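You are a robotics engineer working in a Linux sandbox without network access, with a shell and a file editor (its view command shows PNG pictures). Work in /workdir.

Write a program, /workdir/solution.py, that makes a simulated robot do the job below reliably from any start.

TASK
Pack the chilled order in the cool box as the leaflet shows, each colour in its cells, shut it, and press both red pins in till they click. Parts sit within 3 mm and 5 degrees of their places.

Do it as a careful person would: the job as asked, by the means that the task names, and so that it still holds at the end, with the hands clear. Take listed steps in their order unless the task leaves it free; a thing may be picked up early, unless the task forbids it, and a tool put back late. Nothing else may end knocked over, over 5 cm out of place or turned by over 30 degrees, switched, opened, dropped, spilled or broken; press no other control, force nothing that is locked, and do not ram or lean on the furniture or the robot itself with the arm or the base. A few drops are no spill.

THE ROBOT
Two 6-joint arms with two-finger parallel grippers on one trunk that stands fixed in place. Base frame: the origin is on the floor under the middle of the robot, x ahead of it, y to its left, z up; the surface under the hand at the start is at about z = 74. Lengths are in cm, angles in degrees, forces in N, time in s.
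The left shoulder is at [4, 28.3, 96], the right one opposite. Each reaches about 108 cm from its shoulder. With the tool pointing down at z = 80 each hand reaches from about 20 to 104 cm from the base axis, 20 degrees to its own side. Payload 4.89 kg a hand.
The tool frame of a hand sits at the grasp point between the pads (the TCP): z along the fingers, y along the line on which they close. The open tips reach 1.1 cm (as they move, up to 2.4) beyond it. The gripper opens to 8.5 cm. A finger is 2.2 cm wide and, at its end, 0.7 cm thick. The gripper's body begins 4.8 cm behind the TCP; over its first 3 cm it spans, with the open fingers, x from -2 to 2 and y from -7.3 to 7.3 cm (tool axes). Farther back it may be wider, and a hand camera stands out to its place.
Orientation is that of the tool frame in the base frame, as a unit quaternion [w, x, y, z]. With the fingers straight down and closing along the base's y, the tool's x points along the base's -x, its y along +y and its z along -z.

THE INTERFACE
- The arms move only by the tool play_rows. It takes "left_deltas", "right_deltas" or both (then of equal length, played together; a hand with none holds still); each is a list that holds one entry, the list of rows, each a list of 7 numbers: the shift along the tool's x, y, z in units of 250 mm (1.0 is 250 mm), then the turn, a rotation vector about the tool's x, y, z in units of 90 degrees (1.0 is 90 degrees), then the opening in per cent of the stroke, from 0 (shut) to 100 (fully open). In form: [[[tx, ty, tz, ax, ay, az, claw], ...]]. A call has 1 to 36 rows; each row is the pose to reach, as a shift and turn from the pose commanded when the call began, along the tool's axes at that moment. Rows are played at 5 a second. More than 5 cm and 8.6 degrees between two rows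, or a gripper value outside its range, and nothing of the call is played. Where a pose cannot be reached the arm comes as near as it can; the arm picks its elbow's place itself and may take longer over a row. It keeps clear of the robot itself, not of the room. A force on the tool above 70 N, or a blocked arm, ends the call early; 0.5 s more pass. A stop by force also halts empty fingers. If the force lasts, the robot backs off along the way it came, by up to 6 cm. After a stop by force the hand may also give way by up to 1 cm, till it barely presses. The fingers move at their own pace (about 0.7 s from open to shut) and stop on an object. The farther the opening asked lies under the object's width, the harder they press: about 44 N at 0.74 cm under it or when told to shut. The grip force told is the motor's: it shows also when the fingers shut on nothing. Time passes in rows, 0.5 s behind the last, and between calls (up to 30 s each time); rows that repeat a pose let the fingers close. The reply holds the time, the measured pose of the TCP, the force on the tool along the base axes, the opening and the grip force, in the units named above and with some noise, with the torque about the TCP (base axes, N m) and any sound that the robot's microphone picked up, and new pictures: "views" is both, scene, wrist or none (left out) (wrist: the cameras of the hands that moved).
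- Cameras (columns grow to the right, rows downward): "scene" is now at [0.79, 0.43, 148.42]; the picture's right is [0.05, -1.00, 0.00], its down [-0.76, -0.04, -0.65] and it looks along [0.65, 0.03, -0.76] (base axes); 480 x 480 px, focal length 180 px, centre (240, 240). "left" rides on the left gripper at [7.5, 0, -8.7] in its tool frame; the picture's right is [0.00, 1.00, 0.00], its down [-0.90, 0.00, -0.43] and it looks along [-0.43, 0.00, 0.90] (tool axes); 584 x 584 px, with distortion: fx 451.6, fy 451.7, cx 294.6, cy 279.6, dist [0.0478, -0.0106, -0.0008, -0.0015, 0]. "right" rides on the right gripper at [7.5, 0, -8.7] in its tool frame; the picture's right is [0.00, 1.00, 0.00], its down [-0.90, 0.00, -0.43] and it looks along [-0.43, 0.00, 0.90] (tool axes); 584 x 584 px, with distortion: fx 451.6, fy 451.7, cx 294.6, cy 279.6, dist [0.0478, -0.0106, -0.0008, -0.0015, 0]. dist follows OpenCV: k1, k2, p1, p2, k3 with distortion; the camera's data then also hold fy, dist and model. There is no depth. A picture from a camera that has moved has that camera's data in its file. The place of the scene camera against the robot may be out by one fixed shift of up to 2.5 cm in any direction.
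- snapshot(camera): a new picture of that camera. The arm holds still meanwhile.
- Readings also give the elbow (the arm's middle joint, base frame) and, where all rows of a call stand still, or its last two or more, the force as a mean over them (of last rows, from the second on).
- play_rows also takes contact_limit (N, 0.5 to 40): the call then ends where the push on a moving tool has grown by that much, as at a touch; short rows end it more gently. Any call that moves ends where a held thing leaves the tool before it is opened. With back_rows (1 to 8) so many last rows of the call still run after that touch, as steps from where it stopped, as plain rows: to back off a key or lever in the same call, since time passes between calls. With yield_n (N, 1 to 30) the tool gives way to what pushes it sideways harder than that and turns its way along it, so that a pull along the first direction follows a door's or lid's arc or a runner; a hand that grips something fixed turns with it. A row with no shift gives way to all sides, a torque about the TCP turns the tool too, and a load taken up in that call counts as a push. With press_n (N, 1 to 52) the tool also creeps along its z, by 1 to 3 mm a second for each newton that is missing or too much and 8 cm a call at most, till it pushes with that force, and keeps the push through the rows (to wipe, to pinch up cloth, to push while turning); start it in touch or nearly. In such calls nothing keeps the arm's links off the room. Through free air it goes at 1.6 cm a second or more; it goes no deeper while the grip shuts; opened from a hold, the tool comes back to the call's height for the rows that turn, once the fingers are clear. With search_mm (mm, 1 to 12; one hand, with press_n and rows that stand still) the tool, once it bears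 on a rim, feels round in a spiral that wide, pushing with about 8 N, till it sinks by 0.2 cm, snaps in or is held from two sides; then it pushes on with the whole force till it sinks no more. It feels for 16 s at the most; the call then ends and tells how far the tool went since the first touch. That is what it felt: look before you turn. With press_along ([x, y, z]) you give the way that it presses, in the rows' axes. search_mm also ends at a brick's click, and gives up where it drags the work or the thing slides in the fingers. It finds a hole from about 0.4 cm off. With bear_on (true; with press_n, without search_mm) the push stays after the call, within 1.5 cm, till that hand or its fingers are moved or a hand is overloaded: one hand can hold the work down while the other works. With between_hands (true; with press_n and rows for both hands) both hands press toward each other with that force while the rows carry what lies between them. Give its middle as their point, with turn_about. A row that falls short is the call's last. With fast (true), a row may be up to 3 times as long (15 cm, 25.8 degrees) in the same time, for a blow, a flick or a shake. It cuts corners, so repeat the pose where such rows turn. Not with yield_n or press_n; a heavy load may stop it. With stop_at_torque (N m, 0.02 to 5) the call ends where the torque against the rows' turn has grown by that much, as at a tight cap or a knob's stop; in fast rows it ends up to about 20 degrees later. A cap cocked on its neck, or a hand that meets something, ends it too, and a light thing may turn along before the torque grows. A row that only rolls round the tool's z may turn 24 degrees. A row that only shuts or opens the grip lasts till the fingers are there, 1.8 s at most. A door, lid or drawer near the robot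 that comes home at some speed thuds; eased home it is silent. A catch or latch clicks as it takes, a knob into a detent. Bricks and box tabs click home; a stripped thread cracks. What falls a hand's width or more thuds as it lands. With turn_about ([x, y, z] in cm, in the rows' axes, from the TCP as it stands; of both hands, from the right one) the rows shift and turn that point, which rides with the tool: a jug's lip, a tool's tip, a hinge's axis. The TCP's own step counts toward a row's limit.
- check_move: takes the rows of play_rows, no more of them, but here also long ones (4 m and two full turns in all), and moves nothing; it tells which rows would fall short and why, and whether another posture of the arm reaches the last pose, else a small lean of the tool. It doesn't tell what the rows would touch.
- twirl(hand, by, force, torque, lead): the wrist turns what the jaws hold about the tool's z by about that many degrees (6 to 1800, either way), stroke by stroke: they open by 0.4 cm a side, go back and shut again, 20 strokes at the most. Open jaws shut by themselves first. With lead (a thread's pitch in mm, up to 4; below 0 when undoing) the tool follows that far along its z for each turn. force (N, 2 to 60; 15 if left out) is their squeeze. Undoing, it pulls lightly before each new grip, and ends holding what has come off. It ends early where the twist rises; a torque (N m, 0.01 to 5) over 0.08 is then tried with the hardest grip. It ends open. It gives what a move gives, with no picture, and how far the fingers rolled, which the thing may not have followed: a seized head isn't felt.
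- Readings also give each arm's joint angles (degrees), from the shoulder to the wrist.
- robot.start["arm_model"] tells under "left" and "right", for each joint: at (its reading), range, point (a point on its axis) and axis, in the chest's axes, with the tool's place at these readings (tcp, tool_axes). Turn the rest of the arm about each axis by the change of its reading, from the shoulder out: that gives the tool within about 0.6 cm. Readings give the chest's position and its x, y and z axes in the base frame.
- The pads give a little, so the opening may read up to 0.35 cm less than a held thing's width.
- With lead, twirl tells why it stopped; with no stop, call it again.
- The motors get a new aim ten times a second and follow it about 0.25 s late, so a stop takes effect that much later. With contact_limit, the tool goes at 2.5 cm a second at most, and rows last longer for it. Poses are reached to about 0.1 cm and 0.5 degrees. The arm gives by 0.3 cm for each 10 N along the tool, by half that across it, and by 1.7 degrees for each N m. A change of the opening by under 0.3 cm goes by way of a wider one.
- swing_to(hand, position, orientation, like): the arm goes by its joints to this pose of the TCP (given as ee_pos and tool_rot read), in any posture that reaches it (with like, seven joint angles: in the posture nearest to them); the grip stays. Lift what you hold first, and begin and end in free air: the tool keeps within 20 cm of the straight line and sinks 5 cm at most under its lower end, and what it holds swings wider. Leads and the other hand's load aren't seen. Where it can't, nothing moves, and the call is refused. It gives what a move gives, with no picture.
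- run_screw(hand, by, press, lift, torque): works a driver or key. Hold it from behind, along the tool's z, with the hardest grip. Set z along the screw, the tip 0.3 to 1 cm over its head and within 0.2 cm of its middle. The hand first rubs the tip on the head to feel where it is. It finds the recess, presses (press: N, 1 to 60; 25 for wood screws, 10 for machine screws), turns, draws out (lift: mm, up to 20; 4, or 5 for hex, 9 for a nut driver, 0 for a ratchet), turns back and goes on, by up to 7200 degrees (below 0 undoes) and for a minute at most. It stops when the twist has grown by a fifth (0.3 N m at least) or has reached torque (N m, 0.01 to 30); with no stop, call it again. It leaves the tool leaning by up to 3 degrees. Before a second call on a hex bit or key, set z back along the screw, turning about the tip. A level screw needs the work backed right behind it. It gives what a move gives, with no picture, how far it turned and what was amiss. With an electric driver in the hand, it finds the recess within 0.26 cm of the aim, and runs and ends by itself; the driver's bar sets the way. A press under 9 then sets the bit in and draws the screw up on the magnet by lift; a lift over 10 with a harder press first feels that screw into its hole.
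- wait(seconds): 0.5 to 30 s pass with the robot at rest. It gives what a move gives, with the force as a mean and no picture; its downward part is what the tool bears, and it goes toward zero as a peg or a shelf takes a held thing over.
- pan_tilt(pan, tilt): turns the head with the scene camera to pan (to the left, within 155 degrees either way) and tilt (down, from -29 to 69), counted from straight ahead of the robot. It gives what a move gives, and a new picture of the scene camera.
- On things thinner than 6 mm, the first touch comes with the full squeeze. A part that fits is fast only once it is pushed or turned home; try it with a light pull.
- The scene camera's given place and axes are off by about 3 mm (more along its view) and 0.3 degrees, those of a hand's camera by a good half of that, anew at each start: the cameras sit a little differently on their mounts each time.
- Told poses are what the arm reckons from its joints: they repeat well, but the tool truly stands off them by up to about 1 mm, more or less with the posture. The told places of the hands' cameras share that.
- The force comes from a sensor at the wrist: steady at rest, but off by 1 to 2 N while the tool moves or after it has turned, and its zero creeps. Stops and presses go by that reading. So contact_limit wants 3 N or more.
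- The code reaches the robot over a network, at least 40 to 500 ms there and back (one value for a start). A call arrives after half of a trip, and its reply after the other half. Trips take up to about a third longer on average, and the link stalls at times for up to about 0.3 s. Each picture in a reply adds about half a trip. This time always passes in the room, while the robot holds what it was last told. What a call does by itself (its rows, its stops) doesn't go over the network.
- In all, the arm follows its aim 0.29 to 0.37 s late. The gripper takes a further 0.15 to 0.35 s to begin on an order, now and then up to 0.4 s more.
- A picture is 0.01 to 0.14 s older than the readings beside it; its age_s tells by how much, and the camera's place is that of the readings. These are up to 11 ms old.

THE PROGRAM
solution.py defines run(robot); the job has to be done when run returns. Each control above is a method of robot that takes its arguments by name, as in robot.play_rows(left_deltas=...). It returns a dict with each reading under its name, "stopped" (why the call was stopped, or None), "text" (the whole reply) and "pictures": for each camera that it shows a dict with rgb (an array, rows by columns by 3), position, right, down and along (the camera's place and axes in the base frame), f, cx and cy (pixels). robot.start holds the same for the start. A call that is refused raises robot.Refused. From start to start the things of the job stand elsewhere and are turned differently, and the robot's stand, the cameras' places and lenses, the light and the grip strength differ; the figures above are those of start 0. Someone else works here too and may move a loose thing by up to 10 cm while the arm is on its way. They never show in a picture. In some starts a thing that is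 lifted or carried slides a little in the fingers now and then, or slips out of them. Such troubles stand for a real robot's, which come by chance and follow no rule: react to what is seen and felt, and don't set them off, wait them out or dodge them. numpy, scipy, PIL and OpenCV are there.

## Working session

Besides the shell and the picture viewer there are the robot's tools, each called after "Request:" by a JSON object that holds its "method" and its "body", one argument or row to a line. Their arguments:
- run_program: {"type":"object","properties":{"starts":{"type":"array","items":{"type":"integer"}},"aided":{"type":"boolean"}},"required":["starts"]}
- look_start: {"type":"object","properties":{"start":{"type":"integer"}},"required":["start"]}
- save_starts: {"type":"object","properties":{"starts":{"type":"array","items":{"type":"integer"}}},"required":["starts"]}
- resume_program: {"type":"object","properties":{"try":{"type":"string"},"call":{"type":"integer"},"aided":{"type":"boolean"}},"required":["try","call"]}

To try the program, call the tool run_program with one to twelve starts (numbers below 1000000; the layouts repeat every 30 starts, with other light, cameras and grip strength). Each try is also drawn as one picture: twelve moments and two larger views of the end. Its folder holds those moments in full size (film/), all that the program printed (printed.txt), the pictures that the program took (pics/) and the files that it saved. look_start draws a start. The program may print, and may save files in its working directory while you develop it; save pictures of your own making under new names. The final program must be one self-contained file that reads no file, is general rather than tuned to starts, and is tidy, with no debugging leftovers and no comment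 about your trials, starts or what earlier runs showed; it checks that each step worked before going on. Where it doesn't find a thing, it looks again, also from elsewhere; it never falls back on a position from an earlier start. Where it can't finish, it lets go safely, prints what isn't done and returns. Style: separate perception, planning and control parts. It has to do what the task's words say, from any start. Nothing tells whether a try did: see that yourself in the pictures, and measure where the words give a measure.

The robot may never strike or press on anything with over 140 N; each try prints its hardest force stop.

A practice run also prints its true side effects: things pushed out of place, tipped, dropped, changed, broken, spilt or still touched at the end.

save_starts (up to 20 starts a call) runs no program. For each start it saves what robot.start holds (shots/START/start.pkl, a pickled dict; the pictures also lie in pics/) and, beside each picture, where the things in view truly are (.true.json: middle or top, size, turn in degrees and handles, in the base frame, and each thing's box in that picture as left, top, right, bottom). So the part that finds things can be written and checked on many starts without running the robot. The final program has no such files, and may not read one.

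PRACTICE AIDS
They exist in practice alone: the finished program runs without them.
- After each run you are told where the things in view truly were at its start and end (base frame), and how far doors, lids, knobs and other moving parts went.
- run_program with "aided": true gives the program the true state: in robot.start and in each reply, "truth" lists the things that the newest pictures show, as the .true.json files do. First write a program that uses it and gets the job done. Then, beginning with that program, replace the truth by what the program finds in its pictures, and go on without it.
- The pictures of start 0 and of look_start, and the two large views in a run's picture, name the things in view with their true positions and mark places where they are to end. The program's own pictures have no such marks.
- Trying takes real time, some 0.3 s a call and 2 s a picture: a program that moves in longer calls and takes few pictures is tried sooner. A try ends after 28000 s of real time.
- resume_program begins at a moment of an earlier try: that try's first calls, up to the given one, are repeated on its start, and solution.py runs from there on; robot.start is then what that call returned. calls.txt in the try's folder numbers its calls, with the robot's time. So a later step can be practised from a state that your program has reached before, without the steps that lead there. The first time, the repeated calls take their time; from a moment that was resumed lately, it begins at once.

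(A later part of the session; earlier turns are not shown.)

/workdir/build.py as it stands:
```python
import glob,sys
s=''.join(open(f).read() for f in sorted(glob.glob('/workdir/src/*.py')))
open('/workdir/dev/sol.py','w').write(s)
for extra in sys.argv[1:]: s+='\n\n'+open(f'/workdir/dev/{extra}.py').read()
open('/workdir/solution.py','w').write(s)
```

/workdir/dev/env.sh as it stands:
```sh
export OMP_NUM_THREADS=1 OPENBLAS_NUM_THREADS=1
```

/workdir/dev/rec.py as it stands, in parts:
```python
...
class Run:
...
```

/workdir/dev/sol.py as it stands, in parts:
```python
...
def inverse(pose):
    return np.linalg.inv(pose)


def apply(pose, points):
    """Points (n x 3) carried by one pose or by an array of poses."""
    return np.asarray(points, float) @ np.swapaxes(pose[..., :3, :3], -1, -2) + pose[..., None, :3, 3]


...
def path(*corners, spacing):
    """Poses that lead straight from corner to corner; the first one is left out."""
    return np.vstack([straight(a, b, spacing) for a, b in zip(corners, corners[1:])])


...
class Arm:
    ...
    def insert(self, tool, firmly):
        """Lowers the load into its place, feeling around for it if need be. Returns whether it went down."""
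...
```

Request:
{"method": "run_program", "body": {
  "starts": [2,5,8,11],
  "aided": true
}}

```text
start 2: the program ran to its end; ended at 1535 s after 405 calls; force stops 0; side effects: none; picture: runs/016_start2/film.png
truly, at the start (base frame, cm): cool box lid middle [53.0, 27.3, 78.8], turned -12.0 degrees; ice block middle [37.9, -14.1, 75.0], turned 16.0 degrees; ice block middle [84.1, -29.2, 78.5], turned -80.0 degrees; ice block middle [87.1, -44.9, 75.0], turned -5.0 degrees; ice block middle [49.4, -46.8, 79.7], turned 19.0 degrees; brown grid strip middle [55.3, 5.5, 77.7], turned -90.0 degrees; yellow grid strip middle [55.3, -11.0, 77.7], turned -90.0 degrees; brown grid strip middle [50.3, 5.5, 77.7], turned -90.0 degrees; yellow grid strip middle [50.3, -11.0, 77.7], turned -90.0 degrees; carrot juice bottle middle [46.5, -10.1, 79.6], turned -154.0 degrees; kale juice bottle middle [76.5, -24.6, 79.6], turned -14.0 degrees; carrot juice bottle middle [75.7, -40.8, 79.6], turned -98.0 degrees; beet juice bottle middle [68.7, -43.5, 79.6], turned -109.0 degrees; temperature logger middle [55.2, -39.3, 79.5], turned -17.0 degrees; beet juice bottle middle [41.8, -29.1, 78.4], turned -40.0 degrees; carrot juice bottle middle [75.8, -33.7, 79.6], turned -90.0 degrees
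truly, at the end (base frame, cm): cool box lid middle [53.0, 27.3, 78.8], turned -12.0 degrees; ice block middle [37.9, -14.1, 75.0], turned 16.0 degrees; ice block middle [84.1, -29.2, 78.5], turned -80.0 degrees; ice block middle [87.1, -44.9, 75.0], turned -5.0 degrees; ice block middle [49.4, -46.8, 79.7], turned 19.0 degrees; brown grid strip middle [71.7, -3.0, 79.9], turned -90.0 degrees; yellow grid strip middle [58.4, -9.4, 76.8], turned -93.0 degrees; brown grid strip middle [67.5, -3.0, 80.3], turned -90.0 degrees; yellow grid strip middle [69.6, -5.1, 80.1], turned -180.0 degrees; carrot juice bottle middle [46.5, -10.1, 79.6], turned -154.0 degrees; kale juice bottle middle [76.5, -24.6, 79.6], turned -14.0 degrees; carrot juice bottle middle [75.7, -40.8, 79.6], turned -98.0 degrees; beet juice bottle middle [68.7, -43.5, 79.6], turned -109.0 degrees; temperature logger middle [55.2, -39.3, 79.5], turned -17.0 degrees; beet juice bottle middle [41.8, -29.1, 78.4], turned -40.0 degrees; carrot juice bottle middle [75.8, -33.7, 79.6], turned -90.0 degrees
Looking again, as it was let fall.
Looking again, as it was let fall.
Looking again, as no hand can get at the brown strip.
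Looking again, as no hand can get at the brown strip.
Looking again, as it was let fall.
Looking again, as it was let fall.
Looking again, as the brown strip had to be laid out anew.
Looking again, as it was let fall.
Looking again, as it was let fall.
Looking again, as the yellow strip is not where it was.
Looking again, as the fingers met something on the way to the yellow strip.
Looking again, as the fingers did not close on the yellow strip.
Looking again, as the fingers met something on the way to the yellow strip.
Looking again, as the yellow strip had to be slid into the open.
Looking again, as the yellow strip had to be laid out anew.
Looking again, as the yellow strip slipped out of the fingers.
Looking again, as the yellow strip had to be laid out anew.
Looking again, as the yellow strip had to be slid into the open.
GIVEUP yellow strip it was let fall
Giving up, as practice over. Not done: 2 x pin to press.

start 5: the program ran to its end; ended at 2340 s after 720 calls; force stops 0; side effects: none; picture: runs/016_start5/film.png
truly, at the start (base frame, cm): cool box lid middle [69.4, 49.2, 78.8], turned 98.0 degrees; ice block middle [78.1, -13.5, 79.7], turned -74.0 degrees; ice block middle [70.0, -12.3, 79.7], turned 81.0 degrees; ice block middle [42.6, -4.1, 76.8], turned 99.0 degrees; ice block middle [43.4, 1.4, 76.8], turned -93.0 degrees; brown grid strip middle [60.3, 20.5, 77.7], turned -90.0 degrees; yellow grid strip middle [60.3, 4.0, 77.7], turned -90.0 degrees; brown grid strip middle [55.3, 20.5, 77.7], turned -90.0 degrees; yellow grid strip middle [55.3, 4.0, 77.7], turned -90.0 degrees; carrot juice bottle middle [53.5, -31.6, 79.6], turned -52.0 degrees; kale juice bottle middle [72.0, -36.1, 78.4], turned 179.0 degrees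; carrot juice bottle middle [60.8, -19.9, 79.6], turned -18.0 degrees; beet juice bottle middle [70.3, -23.5, 79.6], turned -96.0 degrees; temperature logger middle [47.7, -13.1, 78.3], turned -180.0 degrees; beet juice bottle middle [83.2, -31.7, 79.6], turned -175.0 degrees; carrot juice bottle middle [84.1, -19.4, 79.6], turned -115.0 degrees
truly, at the end (base frame, cm): cool box lid middle [69.4, 49.2, 78.8], turned 98.0 degrees; ice block middle [78.1, -13.5, 79.7], turned -74.0 degrees; ice block middle [70.0, -12.3, 79.7], turned 81.0 degrees; ice block middle [42.6, -4.1, 76.8], turned 99.0 degrees; ice block middle [43.4, 1.4, 76.8], turned -93.0 degrees; brown grid strip middle [72.1, 12.1, 79.3], turned -90.0 degrees; yellow grid strip middle [60.3, 3.9, 77.7], turned -90.0 degrees; brown grid strip middle [70.0, 15.1, 81.7], turned 90.0 degrees; yellow grid strip middle [55.3, 4.0, 77.7], turned 90.0 degrees; carrot juice bottle middle [53.5, -31.6, 79.6], turned -52.0 degrees; kale juice bottle middle [72.0, -36.1, 78.4], turned 179.0 degrees; carrot juice bottle middle [60.8, -19.9, 79.6], turned -18.0 degrees; beet juice bottle middle [70.3, -23.5, 79.6], turned -96.0 degrees; temperature logger middle [47.7, -13.1, 78.3], turned -180.0 degrees; beet juice bottle middle [83.2, -31.7, 79.6], turned -175.0 degrees; carrot juice bottle middle [84.1, -19.4, 79.6], turned -115.0 degrees
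Looking again, as it was let fall.
Looking again, as it was let fall.
Looking again, as the brown strip had to be laid out anew.
Looking again, as it was let fall.
Looking again, as the brown strip had to be laid out anew.
Looking again, as the brown strip had to be laid out anew.
Looking again, as the brown strip had to be slid into the open.
Looking again, as it was let fall.
Looking again, as no hand can get at the brown strip.
Looking again, as no hand can get at the brown strip.
Looking again, as no hand can get at the brown strip.
GIVEUP brown strip the brown strip is not where it was
Looking again, as it was let fall.
Looking again, as it was let fall.
Looking again, as the left hand met something in its way.
Looking again, as the yellow strip did not go down into its place.
Looking again, as the left hand met something in its way.
Looking again, as the yellow strip did not go down into its place.
Looking again, as the left hand met something in its way.
Looking again, as the yellow strip did not go down into its place.
Looking again, as the left hand met something in its way.
GIVEUP yellow strip the left hand met something in its way
Looking again, as it was let fall.
Looking again, as the yellow strip had to be laid out anew.
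Looking again, as it was let fall.
Looking again, as no hand can get at the yellow strip.
Looking again, as no hand can get at the yellow strip.
Looking again, as no hand can get at the yellow strip.
Looking again, as the yellow strip did not go down into its place.
Looking again, as the left hand met something in its way.
Looking again, as the yellow strip did not go down into its place.
GIVEUP yellow strip the left hand met something in its way
Giving up, as practice over. Not done: 2 x pin to press.

start 8: the program ran to its end; ended at 2879 s after 707 calls; force stops 0; side effects: none; picture: runs/016_start8/film.png
truly, at the start (base frame, cm): cool box lid middle [71.2, 42.4, 78.8], turned 1.0 degrees; ice block middle [53.9, 15.7, 76.8], turned -95.0 degrees; ice block middle [99.2, -16.3, 78.5], turned 173.0 degrees; ice block middle [91.6, -39.8, 75.0], turned -2.0 degrees; ice block middle [72.0, -30.3, 79.7], turned 101.0 degrees; brown grid strip middle [70.3, 20.5, 77.7], turned -90.0 degrees; yellow grid strip middle [70.3, 4.0, 77.7], turned -90.0 degrees; brown grid strip middle [65.3, 20.5, 77.7], turned -90.0 degrees; yellow grid strip middle [65.3, 4.0, 77.7], turned -90.0 degrees; carrot juice bottle middle [84.0, -7.3, 79.6], turned -173.0 degrees; kale juice bottle middle [97.4, -23.5, 78.4], turned 133.0 degrees; carrot juice bottle middle [61.4, -2.5, 79.6], turned 30.0 degrees; beet juice bottle middle [75.0, -9.0, 79.6], turned -64.0 degrees; temperature logger middle [83.4, -38.9, 75.7], turned 180.0 degrees; beet juice bottle middle [82.7, -14.2, 79.6], turned 108.0 degrees; carrot juice bottle middle [84.9, -23.4, 79.6], turned 107.0 degrees
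truly, at the end (base frame, cm): cool box lid middle [71.2, 42.4, 78.8], turned 1.0 degrees; ice block middle [53.9, 15.7, 76.8], turned -95.0 degrees; ice block middle [99.2, -16.3, 78.5], turned 173.0 degrees; ice block middle [91.6, -39.8, 75.0], turned -2.0 degrees; ice block middle [72.0, -30.3, 79.7], turned 101.0 degrees; brown grid strip middle [86.3, 3.6, 81.3], turned -86.0 degrees; yellow grid strip middle [47.0, -6.3, 74.1], turned 150.0 degrees; brown grid strip middle [80.6, 4.4, 81.5], turned 94.0 degrees; yellow grid strip middle [67.7, 4.2, 76.5], turned 90.0 degrees; carrot juice bottle middle [88.7, -12.7, 77.0], turned 22.0 degrees; kale juice bottle middle [97.4, -23.5, 78.4], turned 133.0 degrees; carrot juice bottle middle [61.4, -2.5, 79.6], turned 30.0 degrees; beet juice bottle middle [74.8, -9.1, 79.6], turned -66.0 degrees; temperature logger middle [83.4, -38.9, 75.7], turned 180.0 degrees; beet juice bottle middle [82.7, -14.2, 79.6], turned 108.0 degrees; carrot juice bottle middle [84.9, -23.4, 79.6], turned 107.0 degrees
Looking again, as it was let fall.
Looking again, as it was let fall.
Looking again, as the brown strip is not where it was.
Looking again, as the brown strip had to be laid out anew.
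Looking again, as it was let fall.
Looking again, as the brown strip is not to be found.
Looking again, as no hand can get at the brown strip.
Looking again, as no hand can get at the brown strip.
Looking again, as the brown strip is not to be found.
Looking again, as no hand can get at the brown strip.
Looking again, as the brown strip is not where it was.
GIVEUP brown strip no hand can get at the brown strip
Looking again, as it was let fall.
Looking again, as it was let fall.
Looking again, as the yellow strip did not go down into its place.
Looking again, as the yellow strip did not go down into its place.
Looking again, as the left arm fell short.
Looking again, as the yellow strip did not go down into its place.
Looking again, as the yellow strip slipped out of the fingers.
Looking again, as the yellow strip did not go down into its place.
Looking again, as the yellow strip slipped out of the fingers.
GIVEUP yellow strip the yellow strip did not go down into its place
Looking again, as the yellow strip is not to be found.
Looking again, as there is no place to set the yellow strip down.
Looking again, as the yellow strip had to be laid out anew.
Looking again, as the yellow strip had to be laid out anew.
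Looking again, as the yellow strip had to be slid into the open.
Looking again, as the yellow strip had to be laid out anew.
Looking again, as the yellow strip is not where it was.
Looking again, as the yellow strip had to be laid out anew.
Looking again, as the yellow strip had to be slid into the open.
GIVEUP yellow strip there is no place to set the yellow strip down
Giving up, as practice over. Not done: 2 x pin to press.

start 11: the program ran to its end; ended at 1317 s after 362 calls; force stops 0; side effects: none; picture: runs/016_start11/film.png
truly, at the start (base frame, cm): cool box lid middle [63.9, 30.3, 78.8], turned -100.0 degrees; ice block middle [57.7, -36.3, 79.7], turned 2.0 degrees; ice block middle [40.6, -43.7, 75.0], turned 99.0 degrees; ice block middle [52.4, -49.7, 78.5], turned -83.0 degrees; ice block middle [43.1, -11.5, 78.5], turned 108.0 degrees; brown grid strip middle [55.3, 5.5, 77.7], turned -90.0 degrees; yellow grid strip middle [55.3, -11.0, 77.7], turned -90.0 degrees; brown grid strip middle [50.3, 5.5, 77.7], turned -90.0 degrees; yellow grid strip middle [50.3, -11.0, 77.7], turned -90.0 degrees; carrot juice bottle middle [67.8, -38.5, 79.6], turned 2.0 degrees; kale juice bottle middle [71.5, -24.5, 79.6], turned 63.0 degrees; carrot juice bottle middle [62.7, -31.1, 79.6], turned -104.0 degrees; beet juice bottle middle [75.8, -36.4, 79.6], turned -74.0 degrees; temperature logger middle [42.2, -22.8, 78.3], turned 167.0 degrees; beet juice bottle middle [63.9, -52.0, 78.4], turned -116.0 degrees; carrot juice bottle middle [78.5, -48.9, 78.4], turned 47.0 degrees
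truly, at the end (base frame, cm): cool box lid middle [63.9, 30.3, 78.8], turned -100.0 degrees; ice block middle [57.7, -36.3, 79.7], turned 2.0 degrees; ice block middle [40.6, -43.7, 75.0], turned 99.0 degrees; ice block middle [52.4, -49.7, 78.5], turned -83.0 degrees; ice block middle [43.1, -11.5, 78.5], turned 108.0 degrees; brown grid strip middle [71.3, -3.0, 79.3], turned -90.0 degrees; yellow grid strip middle [69.3, -5.0, 79.3], turned 0.0 degrees; brown grid strip middle [34.0, 13.6, 74.1], turned -29.0 degrees; yellow grid strip middle [69.2, -0.9, 79.3], turned 0.0 degrees; carrot juice bottle middle [67.8, -38.5, 79.6], turned 2.0 degrees; kale juice bottle middle [71.5, -24.5, 79.6], turned 63.0 degrees; carrot juice bottle middle [62.7, -31.1, 79.6], turned -104.0 degrees; beet juice bottle middle [75.8, -36.4, 79.6], turned -74.0 degrees; temperature logger middle [42.2, -22.8, 78.3], turned 167.0 degrees; beet juice bottle middle [63.9, -52.0, 78.4], turned -116.0 degrees; carrot juice bottle middle [78.5, -48.9, 78.4], turned 47.0 degrees
Looking again, as it was let fall.
Looking again, as it was let fall.
Looking again, as the brown strip did not go down into its place.
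Looking again, as no hand can get at the brown strip.
Looking again, as it was let fall.
Looking again, as the brown strip slipped out of the fingers.
Looking again, as the brown strip had to be laid out anew.
Looking again, as the brown strip had to be slid into the open.
Looking again, as the left arm has no free way.
Looking again, as the left arm has no free way.
Looking again, as the left arm has no free way.
Looking again, as the left arm has no free way.
GIVEUP brown strip the left arm has no free way
Looking again, as it was let fall.
Looking again, as it was let fall.
Looking again, as it was let fall.
Looking again, as it was let fall.
Giving up, as practice over. Not done: 2 x pin to press.
```

```bash
cd /workdir && cut -c1-260 runs/016_start2/log.txt | grep -v '   \.' | grep -v measure_ | head -130
```

```text
[24 86] update 21 views 30.2s missing [] gone [] new []
[24 86] pick brown strip right at[-18.96   8.46  77.67] tilt0 grip0 slant0/0 -> 1 [-2.1  0.  76.8]
[29 132] place w0.28
[29 132] DROP brown strip [-6.97  3.09 86.15]
[31 137] TROUBLE place it was let fall
[31 137] recover [-6.99  3.07 91.72]
[34 146]    update_station q0.77 d(-0.04 0.02 0.00|0.0 0.0 -0.1)
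[34 146] update 3 views 0.4s missing [] gone [] new [('brown strip', array([ 0.56,  6.59, 75.35]), 90)]
[34 146] pick brown strip right at[-13.97   8.46  77.69] tilt0 grip0 slant0/0 -> 1 [-2.1  0.  76.8]
[38 159] DROP brown strip [-13.97   8.45  86.18]
[40 164] TROUBLE pick it was let fall
[40 164] recover [-14.     8.44  91.76]
[43 172]    update_station q0.55 d(-0.04 -0.02 0.00|0.0 0.0 -0.2)
[43 172] update 3 views 1.6s missing [] gone [] new [('brown strip', array([-11.75,   8.44,  77.14]), 75)]
[43 172] pick brown strip right at[-11.75   8.44  77.14] tilt75 grip1 slant15/45 -> None [ -4.25   2.98 105.  ]
[48 196] hand_over [ 65.   0. 105.]
[56 227] place w0.28
[58 238]    load foot [-0.02 -0.    0.05] angle 0.1
[59 243] insert to [50.21  5.45 80.75] from [50.21  5.45 83.76]
[62 254] {'stopped': 'stopped in row 3 (left hand): it sank and bears again, or is held from two sides; the commanded pose is now the measured one', 't': 254.2, 'the left tool went since the first touch': [0.22, 0.15, -1.2], 'stopped in row 3 (left hand)': 'it
[64 259] pick brown strip right at[-19.    8.5  77.7] tilt0 grip0 slant0/0 -> 0 [ 2.1  0.  76.8]
[70 279] place w0.28
[71 282]    load foot [ 0.01 -0.    0.01] angle 0.1
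[72 284] thread to [71.33 -2.93 82.41] [ 1.   -0.    4.95]
[81 314]    is_seated q0.97 d(-0.06 0.07 0.05|0.0 0.1 -0.4)
[81 314] TROUBLE next_move no hand can get at the brown strip
[81 314] recover [ 0.56  6.59 75.35]
[84 333]    update_station q0.74 d(-0.07 0.12 0.00|0.0 0.0 -0.1)
[84 333] update 3 views 0.4s missing [] gone [] new [('brown strip', array([-3.4 ,  4.65, 75.34]), 90)]
[84 333] TROUBLE next_move no hand can get at the brown strip
[84 333] recover [-3.4   4.65 75.34]
[87 356]    update_station q0.75 d(-0.09 0.11 0.00|0.0 0.0 -0.1)
[87 356] update 3 views 1.7s missing [] gone [] new [('brown strip', array([-5.28,  3.56, 83.61]), 87)]
[87 356] pick brown strip left at[-5.28  3.56 83.61] tilt87 grip4 slant3/45 -> None [ -4.25   2.98 105.  ]
[93 382] hand_over [ 65.   0. 105.]
[101 413] place w0.28
[103 423]    load foot [ 0.01  0.   -0.41] angle 0.2
[104 428] insert to [50.26  5.58 81.21] from [50.25  5.61 84.14]
[108 439] pick brown strip left at[-19.    8.5  77.7] tilt0 grip0 slant0/0 -> 1 [-2.1  0.  76.8]
[114 459] place w0.28
[114 459] DROP brown strip [-12.35   5.28  87.03]
[116 463] TROUBLE place it was let fall
[116 463] recover [-12.34   5.33  92.64]
[119 472]    update_station q0.84 d(-0.06 0.06 0.00|0.0 0.0 0.1)
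[119 472] update 3 views 0.4s missing [] gone [] new [('brown strip', array([-12.42,   5.16,  77.69]), 0)]
[119 472] pick brown strip left at[-12.42   5.16  77.69] tilt0 grip0 slant0/0 -> 1 [-2.1  0.  76.8]
[124 488] place w0.28
[124 488] DROP brown strip [-7.82  3.01 86.8 ]
[126 492] TROUBLE place it was let fall
[126 492] recover [-7.79  3.04 92.41]
[129 500]    update_station q0.80 d(-0.05 0.08 0.00|0.0 0.0 0.1)
[129 500] update 3 views 7.8s missing ['brown strip'] gone [] new []
[138 536] update 11 views 5.6s missing [] gone [] new [('brown strip', array([-8.01,  3.08, 85.25]), 0)]
[138 536] pick brown strip left at[-8.01  3.08 85.25] tilt0 slant0 roll-0 SNATCH w0.3+0.0 d1.0 False
[144 583] let_go 
[150 603] recover [-31.77   5.7   88.94]
[153 612]    update_station q0.82 d(-0.06 0.10 0.00|0.0 0.0 -0.1)
[153 612] update 3 views 1.4s missing [] gone [] new [('brown strip', array([-31.76,   6.46,  74.19]), 90)]
[153 612] pick brown strip left at[-31.76   6.46  74.19] tilt90 grip3 slant0/45 -> None [ -4.25   2.98 105.  ]
[158 638] hand_over [ 65.   0. 105.]
[166 667] place w0.28
[168 678]    load foot [ 0.   -0.   -0.02] angle 0.2
[169 682] insert to [50.25  5.54 80.82] from [50.28  5.52 83.83]
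[174 696] pick brown strip right at[-19.    8.5  77.7] tilt0 grip0 slant0/0 -> 1 [-2.1  0.  76.8]
[179 710] place w0.28
[180 713]    load foot [ 0.01 -0.   -0.13] angle 0.3
[181 715] thread to [67.07 -2.84 82.46] [-1.    0.    4.95]
[190 744]    is_seated q0.95 d(-0.08 -0.10 -0.02|-0.0 -0.8 0.1)
[190 744] pick yellow strip left at[-13.97  -8.    77.74] tilt0 grip0 slant0/0 -> 0 [ 0.   2.1 76.8]
[196 766] place w0.28
[196 766] DROP yellow strip [-11.55  -6.66  86.37]
[198 770] TROUBLE place it was let fall
[198 770] recover [-11.55  -6.54  92.05]
[201 778]    update_station q0.86 d(-0.08 -0.03 0.00|0.0 0.0 0.1)
[201 778] update 3 views 0.3s missing [] gone [] new [('yellow strip', array([-11.91,  -6.74,  77.7 ]), 0)]
[201 778] pick yellow strip right at[-18.94  -8.    77.71] tilt0 grip0 slant30/30 -> None [-14.   -8.   75.2]
[207 800] place w0.28
[208 802]    load foot [-0.    0.   -0.39] angle 0.1
[209 806] insert to [ 55.24 -11.72  80.99] from [ 55.24 -11.77  83.94]
[214 818] pick yellow strip left at[-14.   -8.   77.7] tilt0 grip0 slant0/0 -> 0 [ 0.   2.1 76.8]
[219 836] DROP yellow strip [-13.99  -7.98  85.08]
[221 840] TROUBLE pick it was let fall
[221 840] recover [-13.96  -8.    90.59]
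[224 849]    update_station q0.84 d(-0.06 -0.07 0.00|0.0 0.0 0.2)
[224 849] update 3 views 2.7s missing [] gone [] new [('yellow strip', array([-11.74,  -8.05,  76.77]), 83)]
[224 849] pick yellow strip right at[-11.74  -8.05  76.77] tilt83 grip4 slant23/49 -> None [-24.25   2.96 105.  ]
[230 880] hand_over [ 45.   0. 105.]
[239 914] place w0.28
[241 925]    load foot [ 0.    0.   -0.11] angle 0.1
[242 930] insert to [ 55.23 -11.02  80.9 ] from [ 55.24 -10.97  83.96]
[247 944] pick yellow strip right at[-14.   -8.   77.7] tilt0 grip0 slant0/0 -> 1 [ 0.  -2.1 76.8]
[253 965] place w0.28
[254 969]    load foot [-0.01 -0.02 -0.05] angle 0.2
[255 971] thread to [69.2  -5.05 82.46] [-0.01 -7.72  6.7 ]
[264 1005]    is_seated q1.00 d(-0.02 0.00 0.08|-0.0 0.3 -0.1)
[264 1005] pick yellow strip left at[-11.91  -6.74  77.7 ] tilt0 slant0 roll-0 SNATCH w0.3+0.0 d1.0 False
[266 1017] TROUBLE pick the yellow strip is not where it was
[266 1017] recover [-12.    -6.8   88.66]
[269 1025]    update_station q0.83 d(-0.08 -0.05 0.00|0.0 0.0 0.1)
[269 1025] update 3 views 1.7s missing [] gone [] new [('yellow strip', array([-11.12,  -6.67,  76.75]), 57)]
[269 1025] pick yellow strip right at[-11.12  -6.67  76.75] tilt57 slant42 roll-15 SNATCH w0.3+0.6 d0.5 False
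[274 1049] TROUBLE pick the fingers met something on the way to the yellow strip
[274 1049] recover [ -8.57 -14.6   81.84]
[278 1061]    update_station q0.87 d(-0.05 -0.04 0.00|0.0 0.0 -0.2)
[278 1061] update 3 views 0.1s missing [] gone [] new []
[278 1061] pick yellow strip right at[-11.03  -6.59  76.8 ] tilt56 slant25 roll15 SNATCH w0.3+0.2 d0.18 False
[283 1082] TROUBLE pick the fingers did not close on the yellow strip
[283 1082] recover [ -8.63 -14.33  79.98]
[287 1093]    update_station q0.84 d(-0.03 -0.04 0.00|0.0 0.0 -0.1)
[287 1093] update 3 views 0.1s missing [] gone [] new []
[287 1093] pick yellow strip right at[-11.06  -6.67  76.8 ] tilt56 slant25 roll-15 SNATCH w0.3+0.5 d0.5 False
[291 1108] TROUBLE pick the fingers met something on the way to the yellow strip
[291 1108] recover [ -8.24 -14.03  82.54]
[295 1120]    update_station q0.87 d(-0.04 -0.03 0.00|0.0 0.0 -0.1)
[295 1120] update 3 views 0.1s missing [] gone [] new []
[295 1120] shove yellow strip left at[-11.08  -6.59  76.78] tilt56 slant20 roll20 SHOVE [-0.03 -8.    0.  ]
[301 1149] recover [-11.79  -7.97  81.42]
[305 1162]    update_station q0.80 d(0.05 -0.06 0.00|0.0 0.0 0.3)
[305 1162] update 3 views 1.7s missing [] gone [] new [('yellow strip', array([-11.54, -14.14,  76.96]), 50)]
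[305 1162] pick yellow strip left at[-11.54 -14.14  76.96] tilt50 slant15 roll-15 SNATCH w0.3+0.4 d0.5 False
[310 1184] let_go 
[316 1203] recover [-31.03   7.35  89.53]
[319 1212]    update_station q0.48 d(1.11 -0.54 0.00|0.0 0.0 0.1)
[319 1212] update 3 views 0.4s missing [] gone [] new [('yellow strip', array([-30.29,   6.9 ,  74.12]), 90)]
[319 1212] pick yellow strip left at[-30.29   6.9   74.12] tilt90 grip4 slant0/45 -> None [-14.25   2.97 105.  ]
[324 1237] hand_over [ 55.   0. 105.]
[332 1266] place w0.28
[334 1277]    load foot [ 0.  -0.  -0.1] angle 0.1
[335 1281] insert to [ 55.24 -10.97  80.9 ] from [ 55.22 -10.99  83.94]
[340 1294] pick yellow strip left at[-14.   -8.   77.7] tilt0 grip0 slant7/7 -> 0 [ 0.   2.1 76.8]
```

```bash
cd /workdir && cat dev/rec.py dev/resume.py dev/viz.py
```

```text
from viz import *; import pickle,json,glob
from PIL import Image
K={k.name:k for k,_ in S.LEAFLET}
class Run:
    def __init__(s,name):
        s.dir=glob.glob(f'/workdir/runs/{name}')[0]; s.recs=pickle.load(open(s.dir+'/recs.pkl','rb'))
        s.views={r['call']:r for r in s.recs if r['tag']=='view'}
        files=sorted([f for f in glob.glob(s.dir+'/pics/*.png') if 'scene' not in f and '/000_' not in f],key=lambda f:int(f.split('/')[-1].split('_')[0]))
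        P={f:np.array(json.load(open(f[:-3]+'json'))['position']) for f in files}; s.files={}; s.cams={}; k=0
        for c,r in s.views.items():
            want=(r['tool']@S.CAMERA_MOUNT)[:3,3]
            while np.linalg.norm(P[files[k]]-want)>.8: k+=1
            s.files[c]=files[k][:-4]; k+=1
        s.truth={r['call']:r['truth'] for r in s.recs if r['tag']=='truth'}
    def scene(s,call):
        st=s.views[call]['state']; sc=S.Scene(st['station'])
        for n,p,pl in st['parts']:
            q=S.Part(K[n],p); q.place=pl; sc.parts.append(q)
        return sc
    def arm(s,call): r=s.views[call]; return r['state']['arms'][r['side']]
    def load(s,call):
        l=s.arm(call)['load']
        return l and S.Load(K[l[0]],K[l[0]].grips[l[1]],l[2])
    def camera(s,side):
        if '008_' in s.dir:
            if side not in s.cams:
                s.cams[side]=c=S.Camera(); S.calibrate([s.view(k,c) for k,r in s.views.items() if r['side']==side and 'calibrate' in r['by']],s.views[max(s.views)]['state']['station'])
            return s.cams[side]
        a=s.views[max(s.views)]['state']['arms'][side]; c=S.Camera(); c.correction=a['correction']; c.cast=a['cast']; return c
    def picture(s,call):
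        b=s.files[call]; p=json.load(open(b+'.json')); p['rgb']=np.array(Image.open(b+'.png').convert('RGB')); return p
    def view(s,call,cam=None):
        r=s.views[call]; return S.View(s.picture(call),cam or s.camera(r['side']),r['tool'],r['opening'])
def grid(ims,cols,name):
    h=max(i.shape[0] for i in ims); w=max(i.shape[1] for i in ims); rows=-(-len(ims)//cols); G=np.zeros((rows*h,cols*w,3),np.uint8)
    for k,i in enumerate(ims): G[k//cols*h:k//cols*h+i.shape[0],k%cols*w:k%cols*w+i.shape[1]]=i
    Image.fromarray(G).save(f'/tmp/{name}.png')
"""python3 dev/resume.py RUN CALL SCRIPT : solution.py = sol + hook + state at CALL + dev/SCRIPT.py (defines test(packer))."""
import sys,pickle,subprocess,numpy as np
run,call,script=sys.argv[1],int(sys.argv[2]),sys.argv[3]
subprocess.run(['python3','/workdir/build.py','hook'])
recs=pickle.load(open(f'/workdir/runs/{run}/recs.pkl','rb'))
r=[r for r in recs if 'state' in r and r['call']<=call][-1]; print('state from',r['tag'],r['call'])
def plain(x):
    if isinstance(x,np.ndarray): return x.tolist()
    if isinstance(x,dict): return {k:plain(v) for k,v in x.items()}
    if isinstance(x,(list,tuple)): return [plain(v) for v in x]
    return x.item() if isinstance(x,np.generic) else x
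s=open('/workdir/solution.py').read()+f'''
_STATE={plain(r['state'])!r}
def _restore(robot):
    K={{k.name:k for k,_ in LEAFLET}}; p=Packer.__new__(Packer); _L.packer=p; p.robot=robot; p.arms={{s:Arm(robot,s) for s in SIDES}}
    p.scene=Scene(np.array(_STATE['station'])); p.planner=Planner(p.scene); p.headings=cycle((40,-40,90,-90,0)); p.pressed=[]
    for n,pose,pl in _STATE['parts']:
        q=Part(K[n],np.array(pose)); q.place=pl; p.scene.parts.append(q)
    for s,a in _STATE['arms'].items():
        arm=p.arms[s]; arm.camera.correction=np.array(a['correction']); arm.camera.cast=np.array(a['cast']); arm.opening=a['opening']
        if a['load']: k=K[a['load'][0]]; arm.load=Load(k,k.grips[a['load'][1]],np.array(a['load'][2]))
    return p
def _run(robot): test(_restore(robot))
'''+open(f'/workdir/dev/{script}.py').read()
open('/workdir/solution.py','w').write(s)
import sys; sys.path.insert(0,'/workdir/dev')
import numpy as np, cv2, sol as S
from geo import save
np.set_printoptions(precision=2,suppress=True,linewidth=170)
def overlay(v,bodies,screens=(),sc=1,crop=None,mask=True,gamma=.7):
    im=(255*(v.image.clip(0,255)/255.)**gamma).astype(np.uint8)
    if sc!=1: im=cv2.resize(im,None,fx=sc,fy=sc,interpolation=cv2.INTER_CUBIC if sc>1 else cv2.INTER_AREA)
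    if mask:
        cs,_=cv2.findContours(v.clear,cv2.RETR_LIST,cv2.CHAIN_APPROX_SIMPLE); cv2.drawContours(im,[((c+.5)*sc).astype(np.int32) for c in cs],-1,(0,255,255),1)
    U=[]
    for b in bodies:
        p,_,_=S.visible_edges(v,b,[s for s in screens if s is not b]); uv=v.project(S.apply(b.pose,p)); U.append(uv)
        for u,w in (uv+.5)*sc-.5: cv2.circle(im,(int(round(u)),int(round(w))),1 if sc>1.4 else 0,(255,0,255),-1)
    if crop:
        c=v.project(bodies[0].middle)*sc; im=cv2.getRectSubPix(im,(crop,crop),(float(c[0]),float(c[1])))
    return im[::-1,::-1].copy() if v.tool is not None else im
COL=dict(white=(255,255,255),mat=(30,40,110),wood=(220,190,140),brown=(130,80,30),ice=(0,170,255),yellow=(230,230,0),orange=(255,120,0),red=(255,0,0),green=(0,170,0),purple=(170,0,170),dark=(0,0,0),hole=(0,0,0),unseen=(110,110,110))
def lab(l,sc=1): 
    im=np.array([COL[t] for t in S.TONES],np.uint8)[l][::-1,::-1]
    return cv2.resize(im,None,fx=sc,fy=sc,interpolation=cv2.INTER_NEAREST)
```

```bash
cd /workdir && cut -c1-260 runs/016_start2/log.txt | grep -v '   \.' | grep -v measure_ | tail -n +131; grep -n '' runs/016_start2/log.txt | awk -F'[][ ]' '$2>=253 && $2<=264' | cut -c1-220
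```

```text
[346 1314] place w0.28
[346 1314] DROP yellow strip [-5.31 -3.56 88.92]
[347 1319] TROUBLE place the yellow strip slipped out of the fingers
[347 1319] recover [-12.12  -6.83  96.24]
[350 1328]    update_station q0.38 d(0.49 -0.00 0.00|0.0 0.0 0.3)
[350 1328] update 3 views 1.7s missing [] gone [] new [('yellow strip', array([-10.51,  -8.07,  76.94]), 50)]
[350 1328] pick yellow strip left at[-10.51  -8.07  76.94] tilt50 slant15 roll-15 SNATCH w0.3+0.4 d0.5 False
[355 1346] let_go 
[361 1365] recover [-25.39   3.98  89.51]
[364 1374]    update_station q0.43 d(1.20 -0.64 0.00|0.0 0.0 0.9)
[364 1374] update 3 views 0.4s missing [] gone [] new [('yellow strip', array([-30.33,   6.63,  74.13]), 90)]
[364 1374] shove yellow strip right at[-30.33   6.63  74.13] tilt90 slant0 roll-0 SHOVE [-4.    0.08  0.  ]
[370 1404] recover [-31.18   6.97  79.55]
[374 1416] update 3 views 0.3s missing [] gone [] new [('yellow strip', array([-33.07,   6.77,  74.12]), 90)]
[374 1416] pick yellow strip left at[-33.07   6.77  74.12] tilt90 grip4 slant0/45 -> None [-14.25   2.97 105.  ]
[380 1446] hand_over [ 55.   0. 105.]
[388 1475] place w0.28
[390 1486]    load foot [ 0.01  0.   -0.05] angle 0.1
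[391 1491] insert to [ 55.22 -10.97  80.85] from [ 55.3  -10.94  83.84]
[396 1504] pick yellow strip left at[-14.   -8.   77.7] tilt0 grip0 slant0/0 -> 0 [ 0.   2.1 76.8]
[402 1526] place w0.28
[402 1526] DROP yellow strip [-10.94  -6.39  86.42]
[404 1530] TROUBLE place it was let fall
[404 1530] GIVEUP yellow strip it was let fall
[405 1535] END
208:[253 965] place w0.28
209:[254 969]    load foot [-0.01 -0.02 -0.05] angle 0.2
210:[254 969]    measure_landmark q0.90 d(-0.05 0.02 0.01|0.0 0.0 -0.1)
211:[255 971]    . r 3 {'contact_limit': 11.0} [69.24 -5.06 90.69] F [-0.3  0.2  0.3] M [-0.01 -0.03  0.  ] w 0.28 32.5 
212:[255 971] thread to [69.2  -5.05 82.46] [-0.01 -7.72  6.7 ]
213:[256 975]    . r 9 {'contact_limit': 11.0} [ 69.17 -12.76  90.64] F [-0.7  0.5 -0.6] M [-0.08 -0.08 -0.02] w 0.28 33.0 
214:[257 980]    . r 21 {'contact_limit': 14.0} [ 69.21 -12.74  89.2 ] F [-0.2  0.3  2.3] M [-0.07  0.02  0.02] w 0.28 32.6 stopped in row 17 (right hand): TOUCH
215:[261 995]    . r 8 {'contact_limit': 5.0} [69.26 -4.99 87.4 ] F [-0.6  0.1 -0.3] M [-0.02 -0.08  0.  ] w 0.28 32.6 
216:[262 1001]    . r 25 {'contact_limit': 11.0} [69.21 -5.05 82.42] F [ 0.8 -0.3  0.8] M [0.06 0.12 0.02] w 0.28 32.5 stopped in row 25 (right hand): TOUCH
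217:[264 1005]    is_seated q1.00 d(-0.02 0.00 0.08|-0.0 0.3 -0.1)
218:[264 1005] pick yellow strip left at[-11.91  -6.74  77.7 ] tilt0 slant0 roll-0 SNATCH w0.3+0.0 d1.0 False
```

View /workdir/runs/016_start2/film.png

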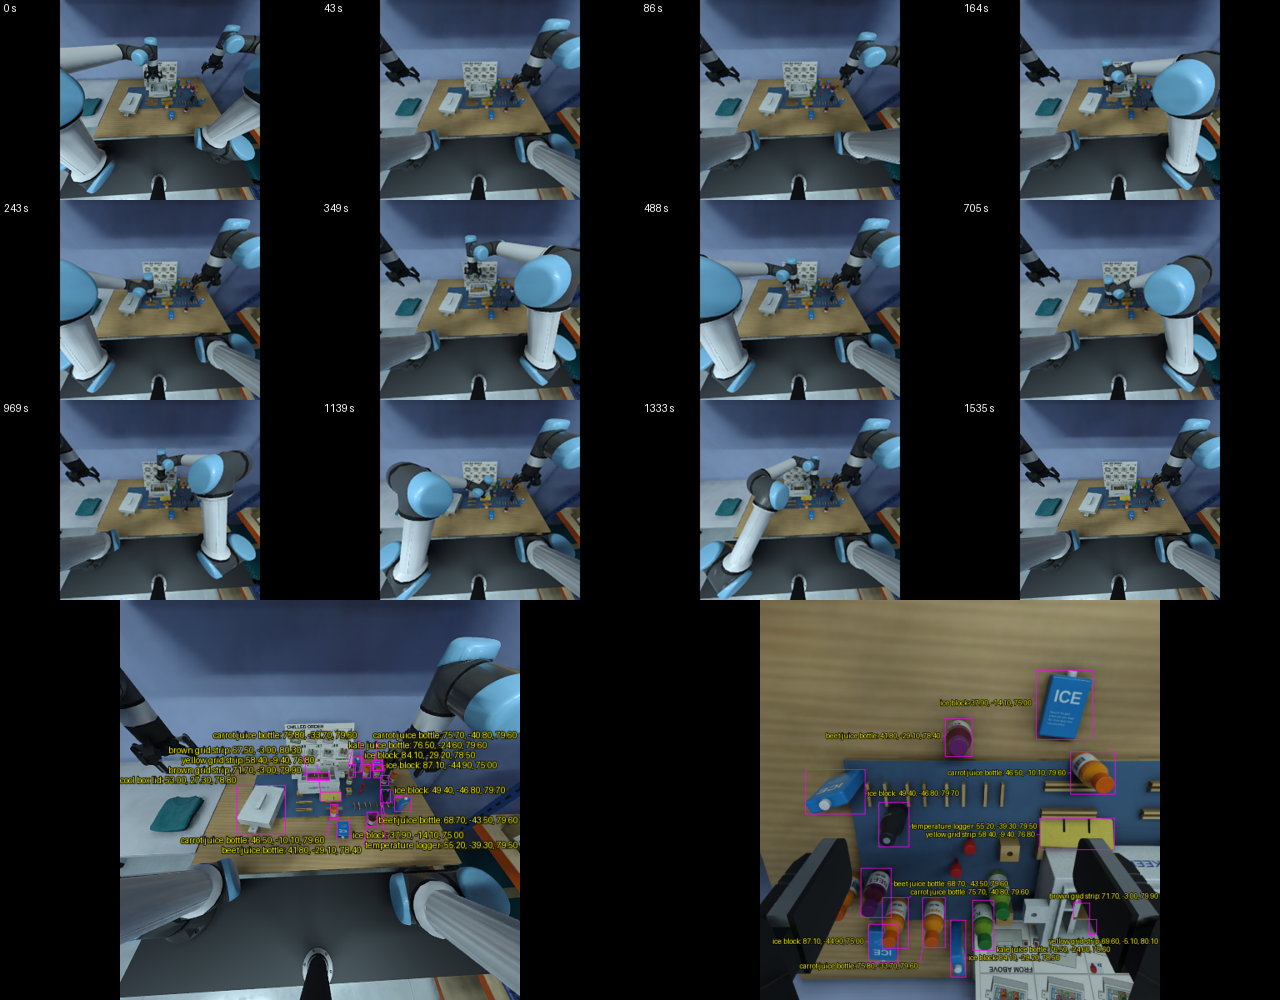

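```bash
cd /workdir && . dev/env.sh && cat > dev/tr.py <<'E'
"""python3 dev/tr.py RUN WORD... : changes of the true places of the things whose names hold a word"""
import sys; sys.path.insert(0,'/workdir/dev')
from rec import *
R=Run(sys.argv[1]); st=R.views[min(c for c in R.views if R.views[c]['state']['parts'])]['state']['station']; last={}
for c,T in R.truth.items():
    for t in T:
        if any(w in t['name'] for w in sys.argv[2:]):
            p=np.array(t.get('middle') or t.get('top')); l=last.setdefault(t['name'],[])
            if not any(np.abs(p-q).max()<.15 and c-k<40 for q,k in l): print(c,t['name'],S.apply(S.inverse(st),[p])[0],t.get('size'),t.get('turn'))
            l.append((p,c))
E
python3 - <<'E'
import sys; sys.path.insert(0,'/workdir/dev')
from rec import *
R=Run('016_start2'); c=list(R.truth)[30]; print(R.truth[c][:3]); print({t.get('name') for T in R.truth.values() for t in T})
E
grep -n '' runs/016_start2/log.txt | awk -F'[][ ]' '$2>=295 && $2<=319' | cut -c1-220
```

```text
[{'name': 'cool box lid', 'centre': [53.0, 27.3, 78.8], 'size': [30.6, 16.7, 7.2], 'yaw': -12.0, 'tilt': 0, 'foot_top_z': [75.2, 82.4]}, {'name': 'ice block', 'centre': [37.9, -14.1, 75.0], 'size': [2.1, 5.6, 9.1], 'yaw': 16.0, 'tilt': 90, 'foot_top_z': [74.0, 76.1]}, {'name': 'ice block', 'centre': [84.1, -29.2, 78.5], 'size': [2.1, 5.6, 9.1], 'yaw': -80.0, 'tilt': 0, 'foot_top_z': [74.0, 83.1]}]
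{'brown grid strip', 'cool box lid', 'ice block', 'carrot juice bottle', 'kale juice bottle', 'yellow grid strip', 'temperature logger', 'beet juice bottle'}
249:[295 1120]    update_station q0.87 d(-0.04 -0.03 0.00|0.0 0.0 -0.1)
250:[295 1120] update 3 views 0.1s missing [] gone [] new []
251:[295 1120] shove yellow strip left at[-11.08  -6.59  76.78] tilt56 slant20 roll20 SHOVE [-0.03 -8.    0.  ]
252:[297 1134]    measure_part q0.88 d(0.01 -0.03 -0.02|-0.2 0.9 0.1)
253:[298 1139]    . l 10 {'contact_limit': 11.0} [57.37 -2.95 81.47] F [ 0.5 -0.4  0.4] M [0.05 0.08 0.04] w 0.0 30.8 
254:[298 1139]    measure_part q0.86 d(0.01 -0.01 -0.02|-0.1 0.3 -0.1)
255:[299 1144]    . l 16 {'contact_limit': 5.0} [58.16 -2.22 78.57] F [-0.6  0.1  0. ] M [-0.02 -0.08 -0.02] w 0.0 29.8 
256:[300 1148]    . l 16 {'contact_limit': 11.0} [ 58.11 -10.26  78.58] F [0.2 0.8 0.2] M [ 0.01 -0.01  0.  ] w 0.0 30.0 
257:[301 1149] recover [-11.79  -7.97  81.42]
258:[305 1162]    update_station q0.80 d(0.05 -0.06 0.00|0.0 0.0 0.3)
259:[305 1162] update 3 views 1.7s missing [] gone [] new [('yellow strip', array([-11.54, -14.14,  76.96]), 50)]
260:[305 1162] pick yellow strip left at[-11.54 -14.14  76.96] tilt50 slant15 roll-15 SNATCH w0.3+0.4 d0.5 False
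261:[306 1170]    measure_part q0.88 d(0.00 0.00 -0.01|0.3 0.3 0.4)
262:[307 1174]    . l 8 {'contact_limit': 11.0} [ 60.78 -16.81  83.24] F [-0.3 -0.5  0.2] M [ 0.07 -0.06 -0.01] w 1.95 0.1 
263:[307 1174]    measure_part q0.90 d(-0.01 -0.01 -0.06|-0.2 0.1 -0.1)
264:[308 1176]    . l 7 {'contact_limit': 5.0} [ 60.06 -16.72  80.28] F [-0.1 -0.3  0. ] M [ 0.04 -0.01 -0.01] w 1.95 0.0 
265:[310 1184]    . l 10 {'contact_limit': 20.0} [ 60.79 -16.77  89.15] F [ 0.3  0.1 -0.3] M [-0.02  0.05 -0.01] w 0.31 32.9 
266:[310 1184] let_go 
267:[313 1195]    . l 22 {'contact_limit': 5.0} [38.22  4.42 84.76] F [-0.1  0.3  0.7] M [ 0.01 -0.04  0.01] w 0.31 32.7 
268:[314 1198]    . l 22 {'contact_limit': 5.0} [38.24  4.42 80.47] F [-0.2  0.1 -0.2] M [-0.01 -0.01  0.02] w 0.31 32.5 stopped in row 11 (left hand): TOUCH
269:[316 1203] recover [-31.03   7.35  89.53]
270:[319 1212]    update_station q0.48 d(1.11 -0.54 0.00|0.0 0.0 0.1)
271:[319 1212] update 3 views 0.4s missing [] gone [] new [('yellow strip', array([-30.29,   6.9 ,  74.12]), 90)]
272:[319 1212] pick yellow strip left at[-30.29   6.9   74.12] tilt90 grip4 slant0/45 -> None [-14.25   2.97 105.  ]
```

```bash
cd /workdir && . dev/env.sh && cat > dev/tr.py <<'E'
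"""python3 dev/tr.py RUN WORD... : changes of the true places of the things whose names hold a word"""
import sys; sys.path.insert(0,'/workdir/dev')
from rec import *
R=Run(sys.argv[1]); st=R.views[min(c for c in R.views if R.views[c]['state']['parts'])]['state']['station']; last={}
for c,T in R.truth.items():
    for t in T:
        if any(w in t['name'] for w in sys.argv[2:]):
            p=np.array(t['centre']); l=last.setdefault(t['name'],[])
            if p[2]<86 and not any(np.abs(p-q).max()<.15 and c-k<40 for q,k in l): print(c,t['name'][:6],S.apply(S.inverse(st),[p])[0].round(1),'yaw',t['yaw'],'tilt',t['tilt'],t['foot_top_z'])
            l.append((p,c))
E
python3 dev/tr.py 016_start2 strip
```

```text
2 brown  [-14.    8.5  77.7] yaw -90.0 tilt 0 [75.2, 80.2]
2 yellow [-13.9  -8.   77.7] yaw -90.0 tilt 0 [75.2, 80.2]
2 brown  [-19.    8.5  77.7] yaw -90.0 tilt 0 [75.2, 80.2]
2 yellow [-18.9  -8.   77.7] yaw -90.0 tilt 0 [75.2, 80.2]
32 brown  [-7.3  3.5 85.3] yaw -90.0 tilt 0 [82.8, 87.8]
41 brown  [-11.8   8.5  77.2] yaw -90.0 tilt 73 [76.3, 78.0]
66 brown  [-19.    8.6  77.7] yaw -90.0 tilt 0 [75.2, 80.2]
71 brown  [-5.2  3.5 83.7] yaw -90.0 tilt 90 [83.6, 83.9]
81 brown  [ 2.1  0.2 79.3] yaw -90.0 tilt 0 [76.8, 81.8]
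110 brown  [-19.    8.5  77.7] yaw -90.0 tilt 0 [75.2, 80.2]
117 brown  [-12.3   5.2  77.7] yaw -90.0 tilt 0 [75.2, 80.2]
127 brown  [-8.   3.1 85.3] yaw -90.0 tilt 0 [82.8, 87.8]
151 brown  [-31.8   6.5  74.1] yaw -30.0 tilt 90 [74.0, 74.3]
175 brown  [-19.    8.3  77.7] yaw -90.0 tilt 0 [75.2, 80.2]
190 brown  [ 2.1 -0.  79.3] yaw -90.0 tilt 0 [76.8, 81.8]
190 brown  [-2.1 -0.  79.3] yaw -90.0 tilt 0 [76.8, 81.8]
199 yellow [-11.8  -6.7  77.7] yaw -77.0 tilt 0 [75.2, 80.2]
216 yellow [-11.   -6.7  76.7] yaw -90.0 tilt 56 [75.2, 78.2]
222 yellow [-11.8  -7.9  77.3] yaw -90.0 tilt 69 [76.3, 78.3]
249 yellow [-13.9  -8.2  77.7] yaw -90.0 tilt 0 [75.2, 80.2]
264 yellow [-0.  -2.1 79.3] yaw -180.0 tilt 0 [76.8, 81.8]
303 yellow [-11.5 -14.1  76.9] yaw -101.0 tilt 50 [75.2, 78.7]
312 brown  [ 2.5 -0.  79.9] yaw -90.0 tilt 6 [77.4, 82.4]
312 brown  [-1.7 -0.  80.3] yaw -90.0 tilt 6 [77.8, 82.8]
312 yellow [ 0.4 -2.1 80.1] yaw -180.0 tilt 6 [77.0, 83.2]
317 yellow [-30.3   7.   74.1] yaw -30.0 tilt 90 [74.0, 74.3]
342 yellow [-13.9  -8.   77.7] yaw -90.0 tilt 0 [75.2, 80.2]
348 yellow [-10.4  -8.   76.9] yaw -91.0 tilt 49 [75.2, 78.7]
362 yellow [-30.3   6.7  74.1] yaw -31.0 tilt 90 [74.0, 74.3]
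372 yellow [-33.1   6.8  74.1] yaw -33.0 tilt 90 [74.0, 74.3]
398 yellow [-13.9  -8.2  77.7] yaw -90.0 tilt 0 [75.2, 80.2]
```

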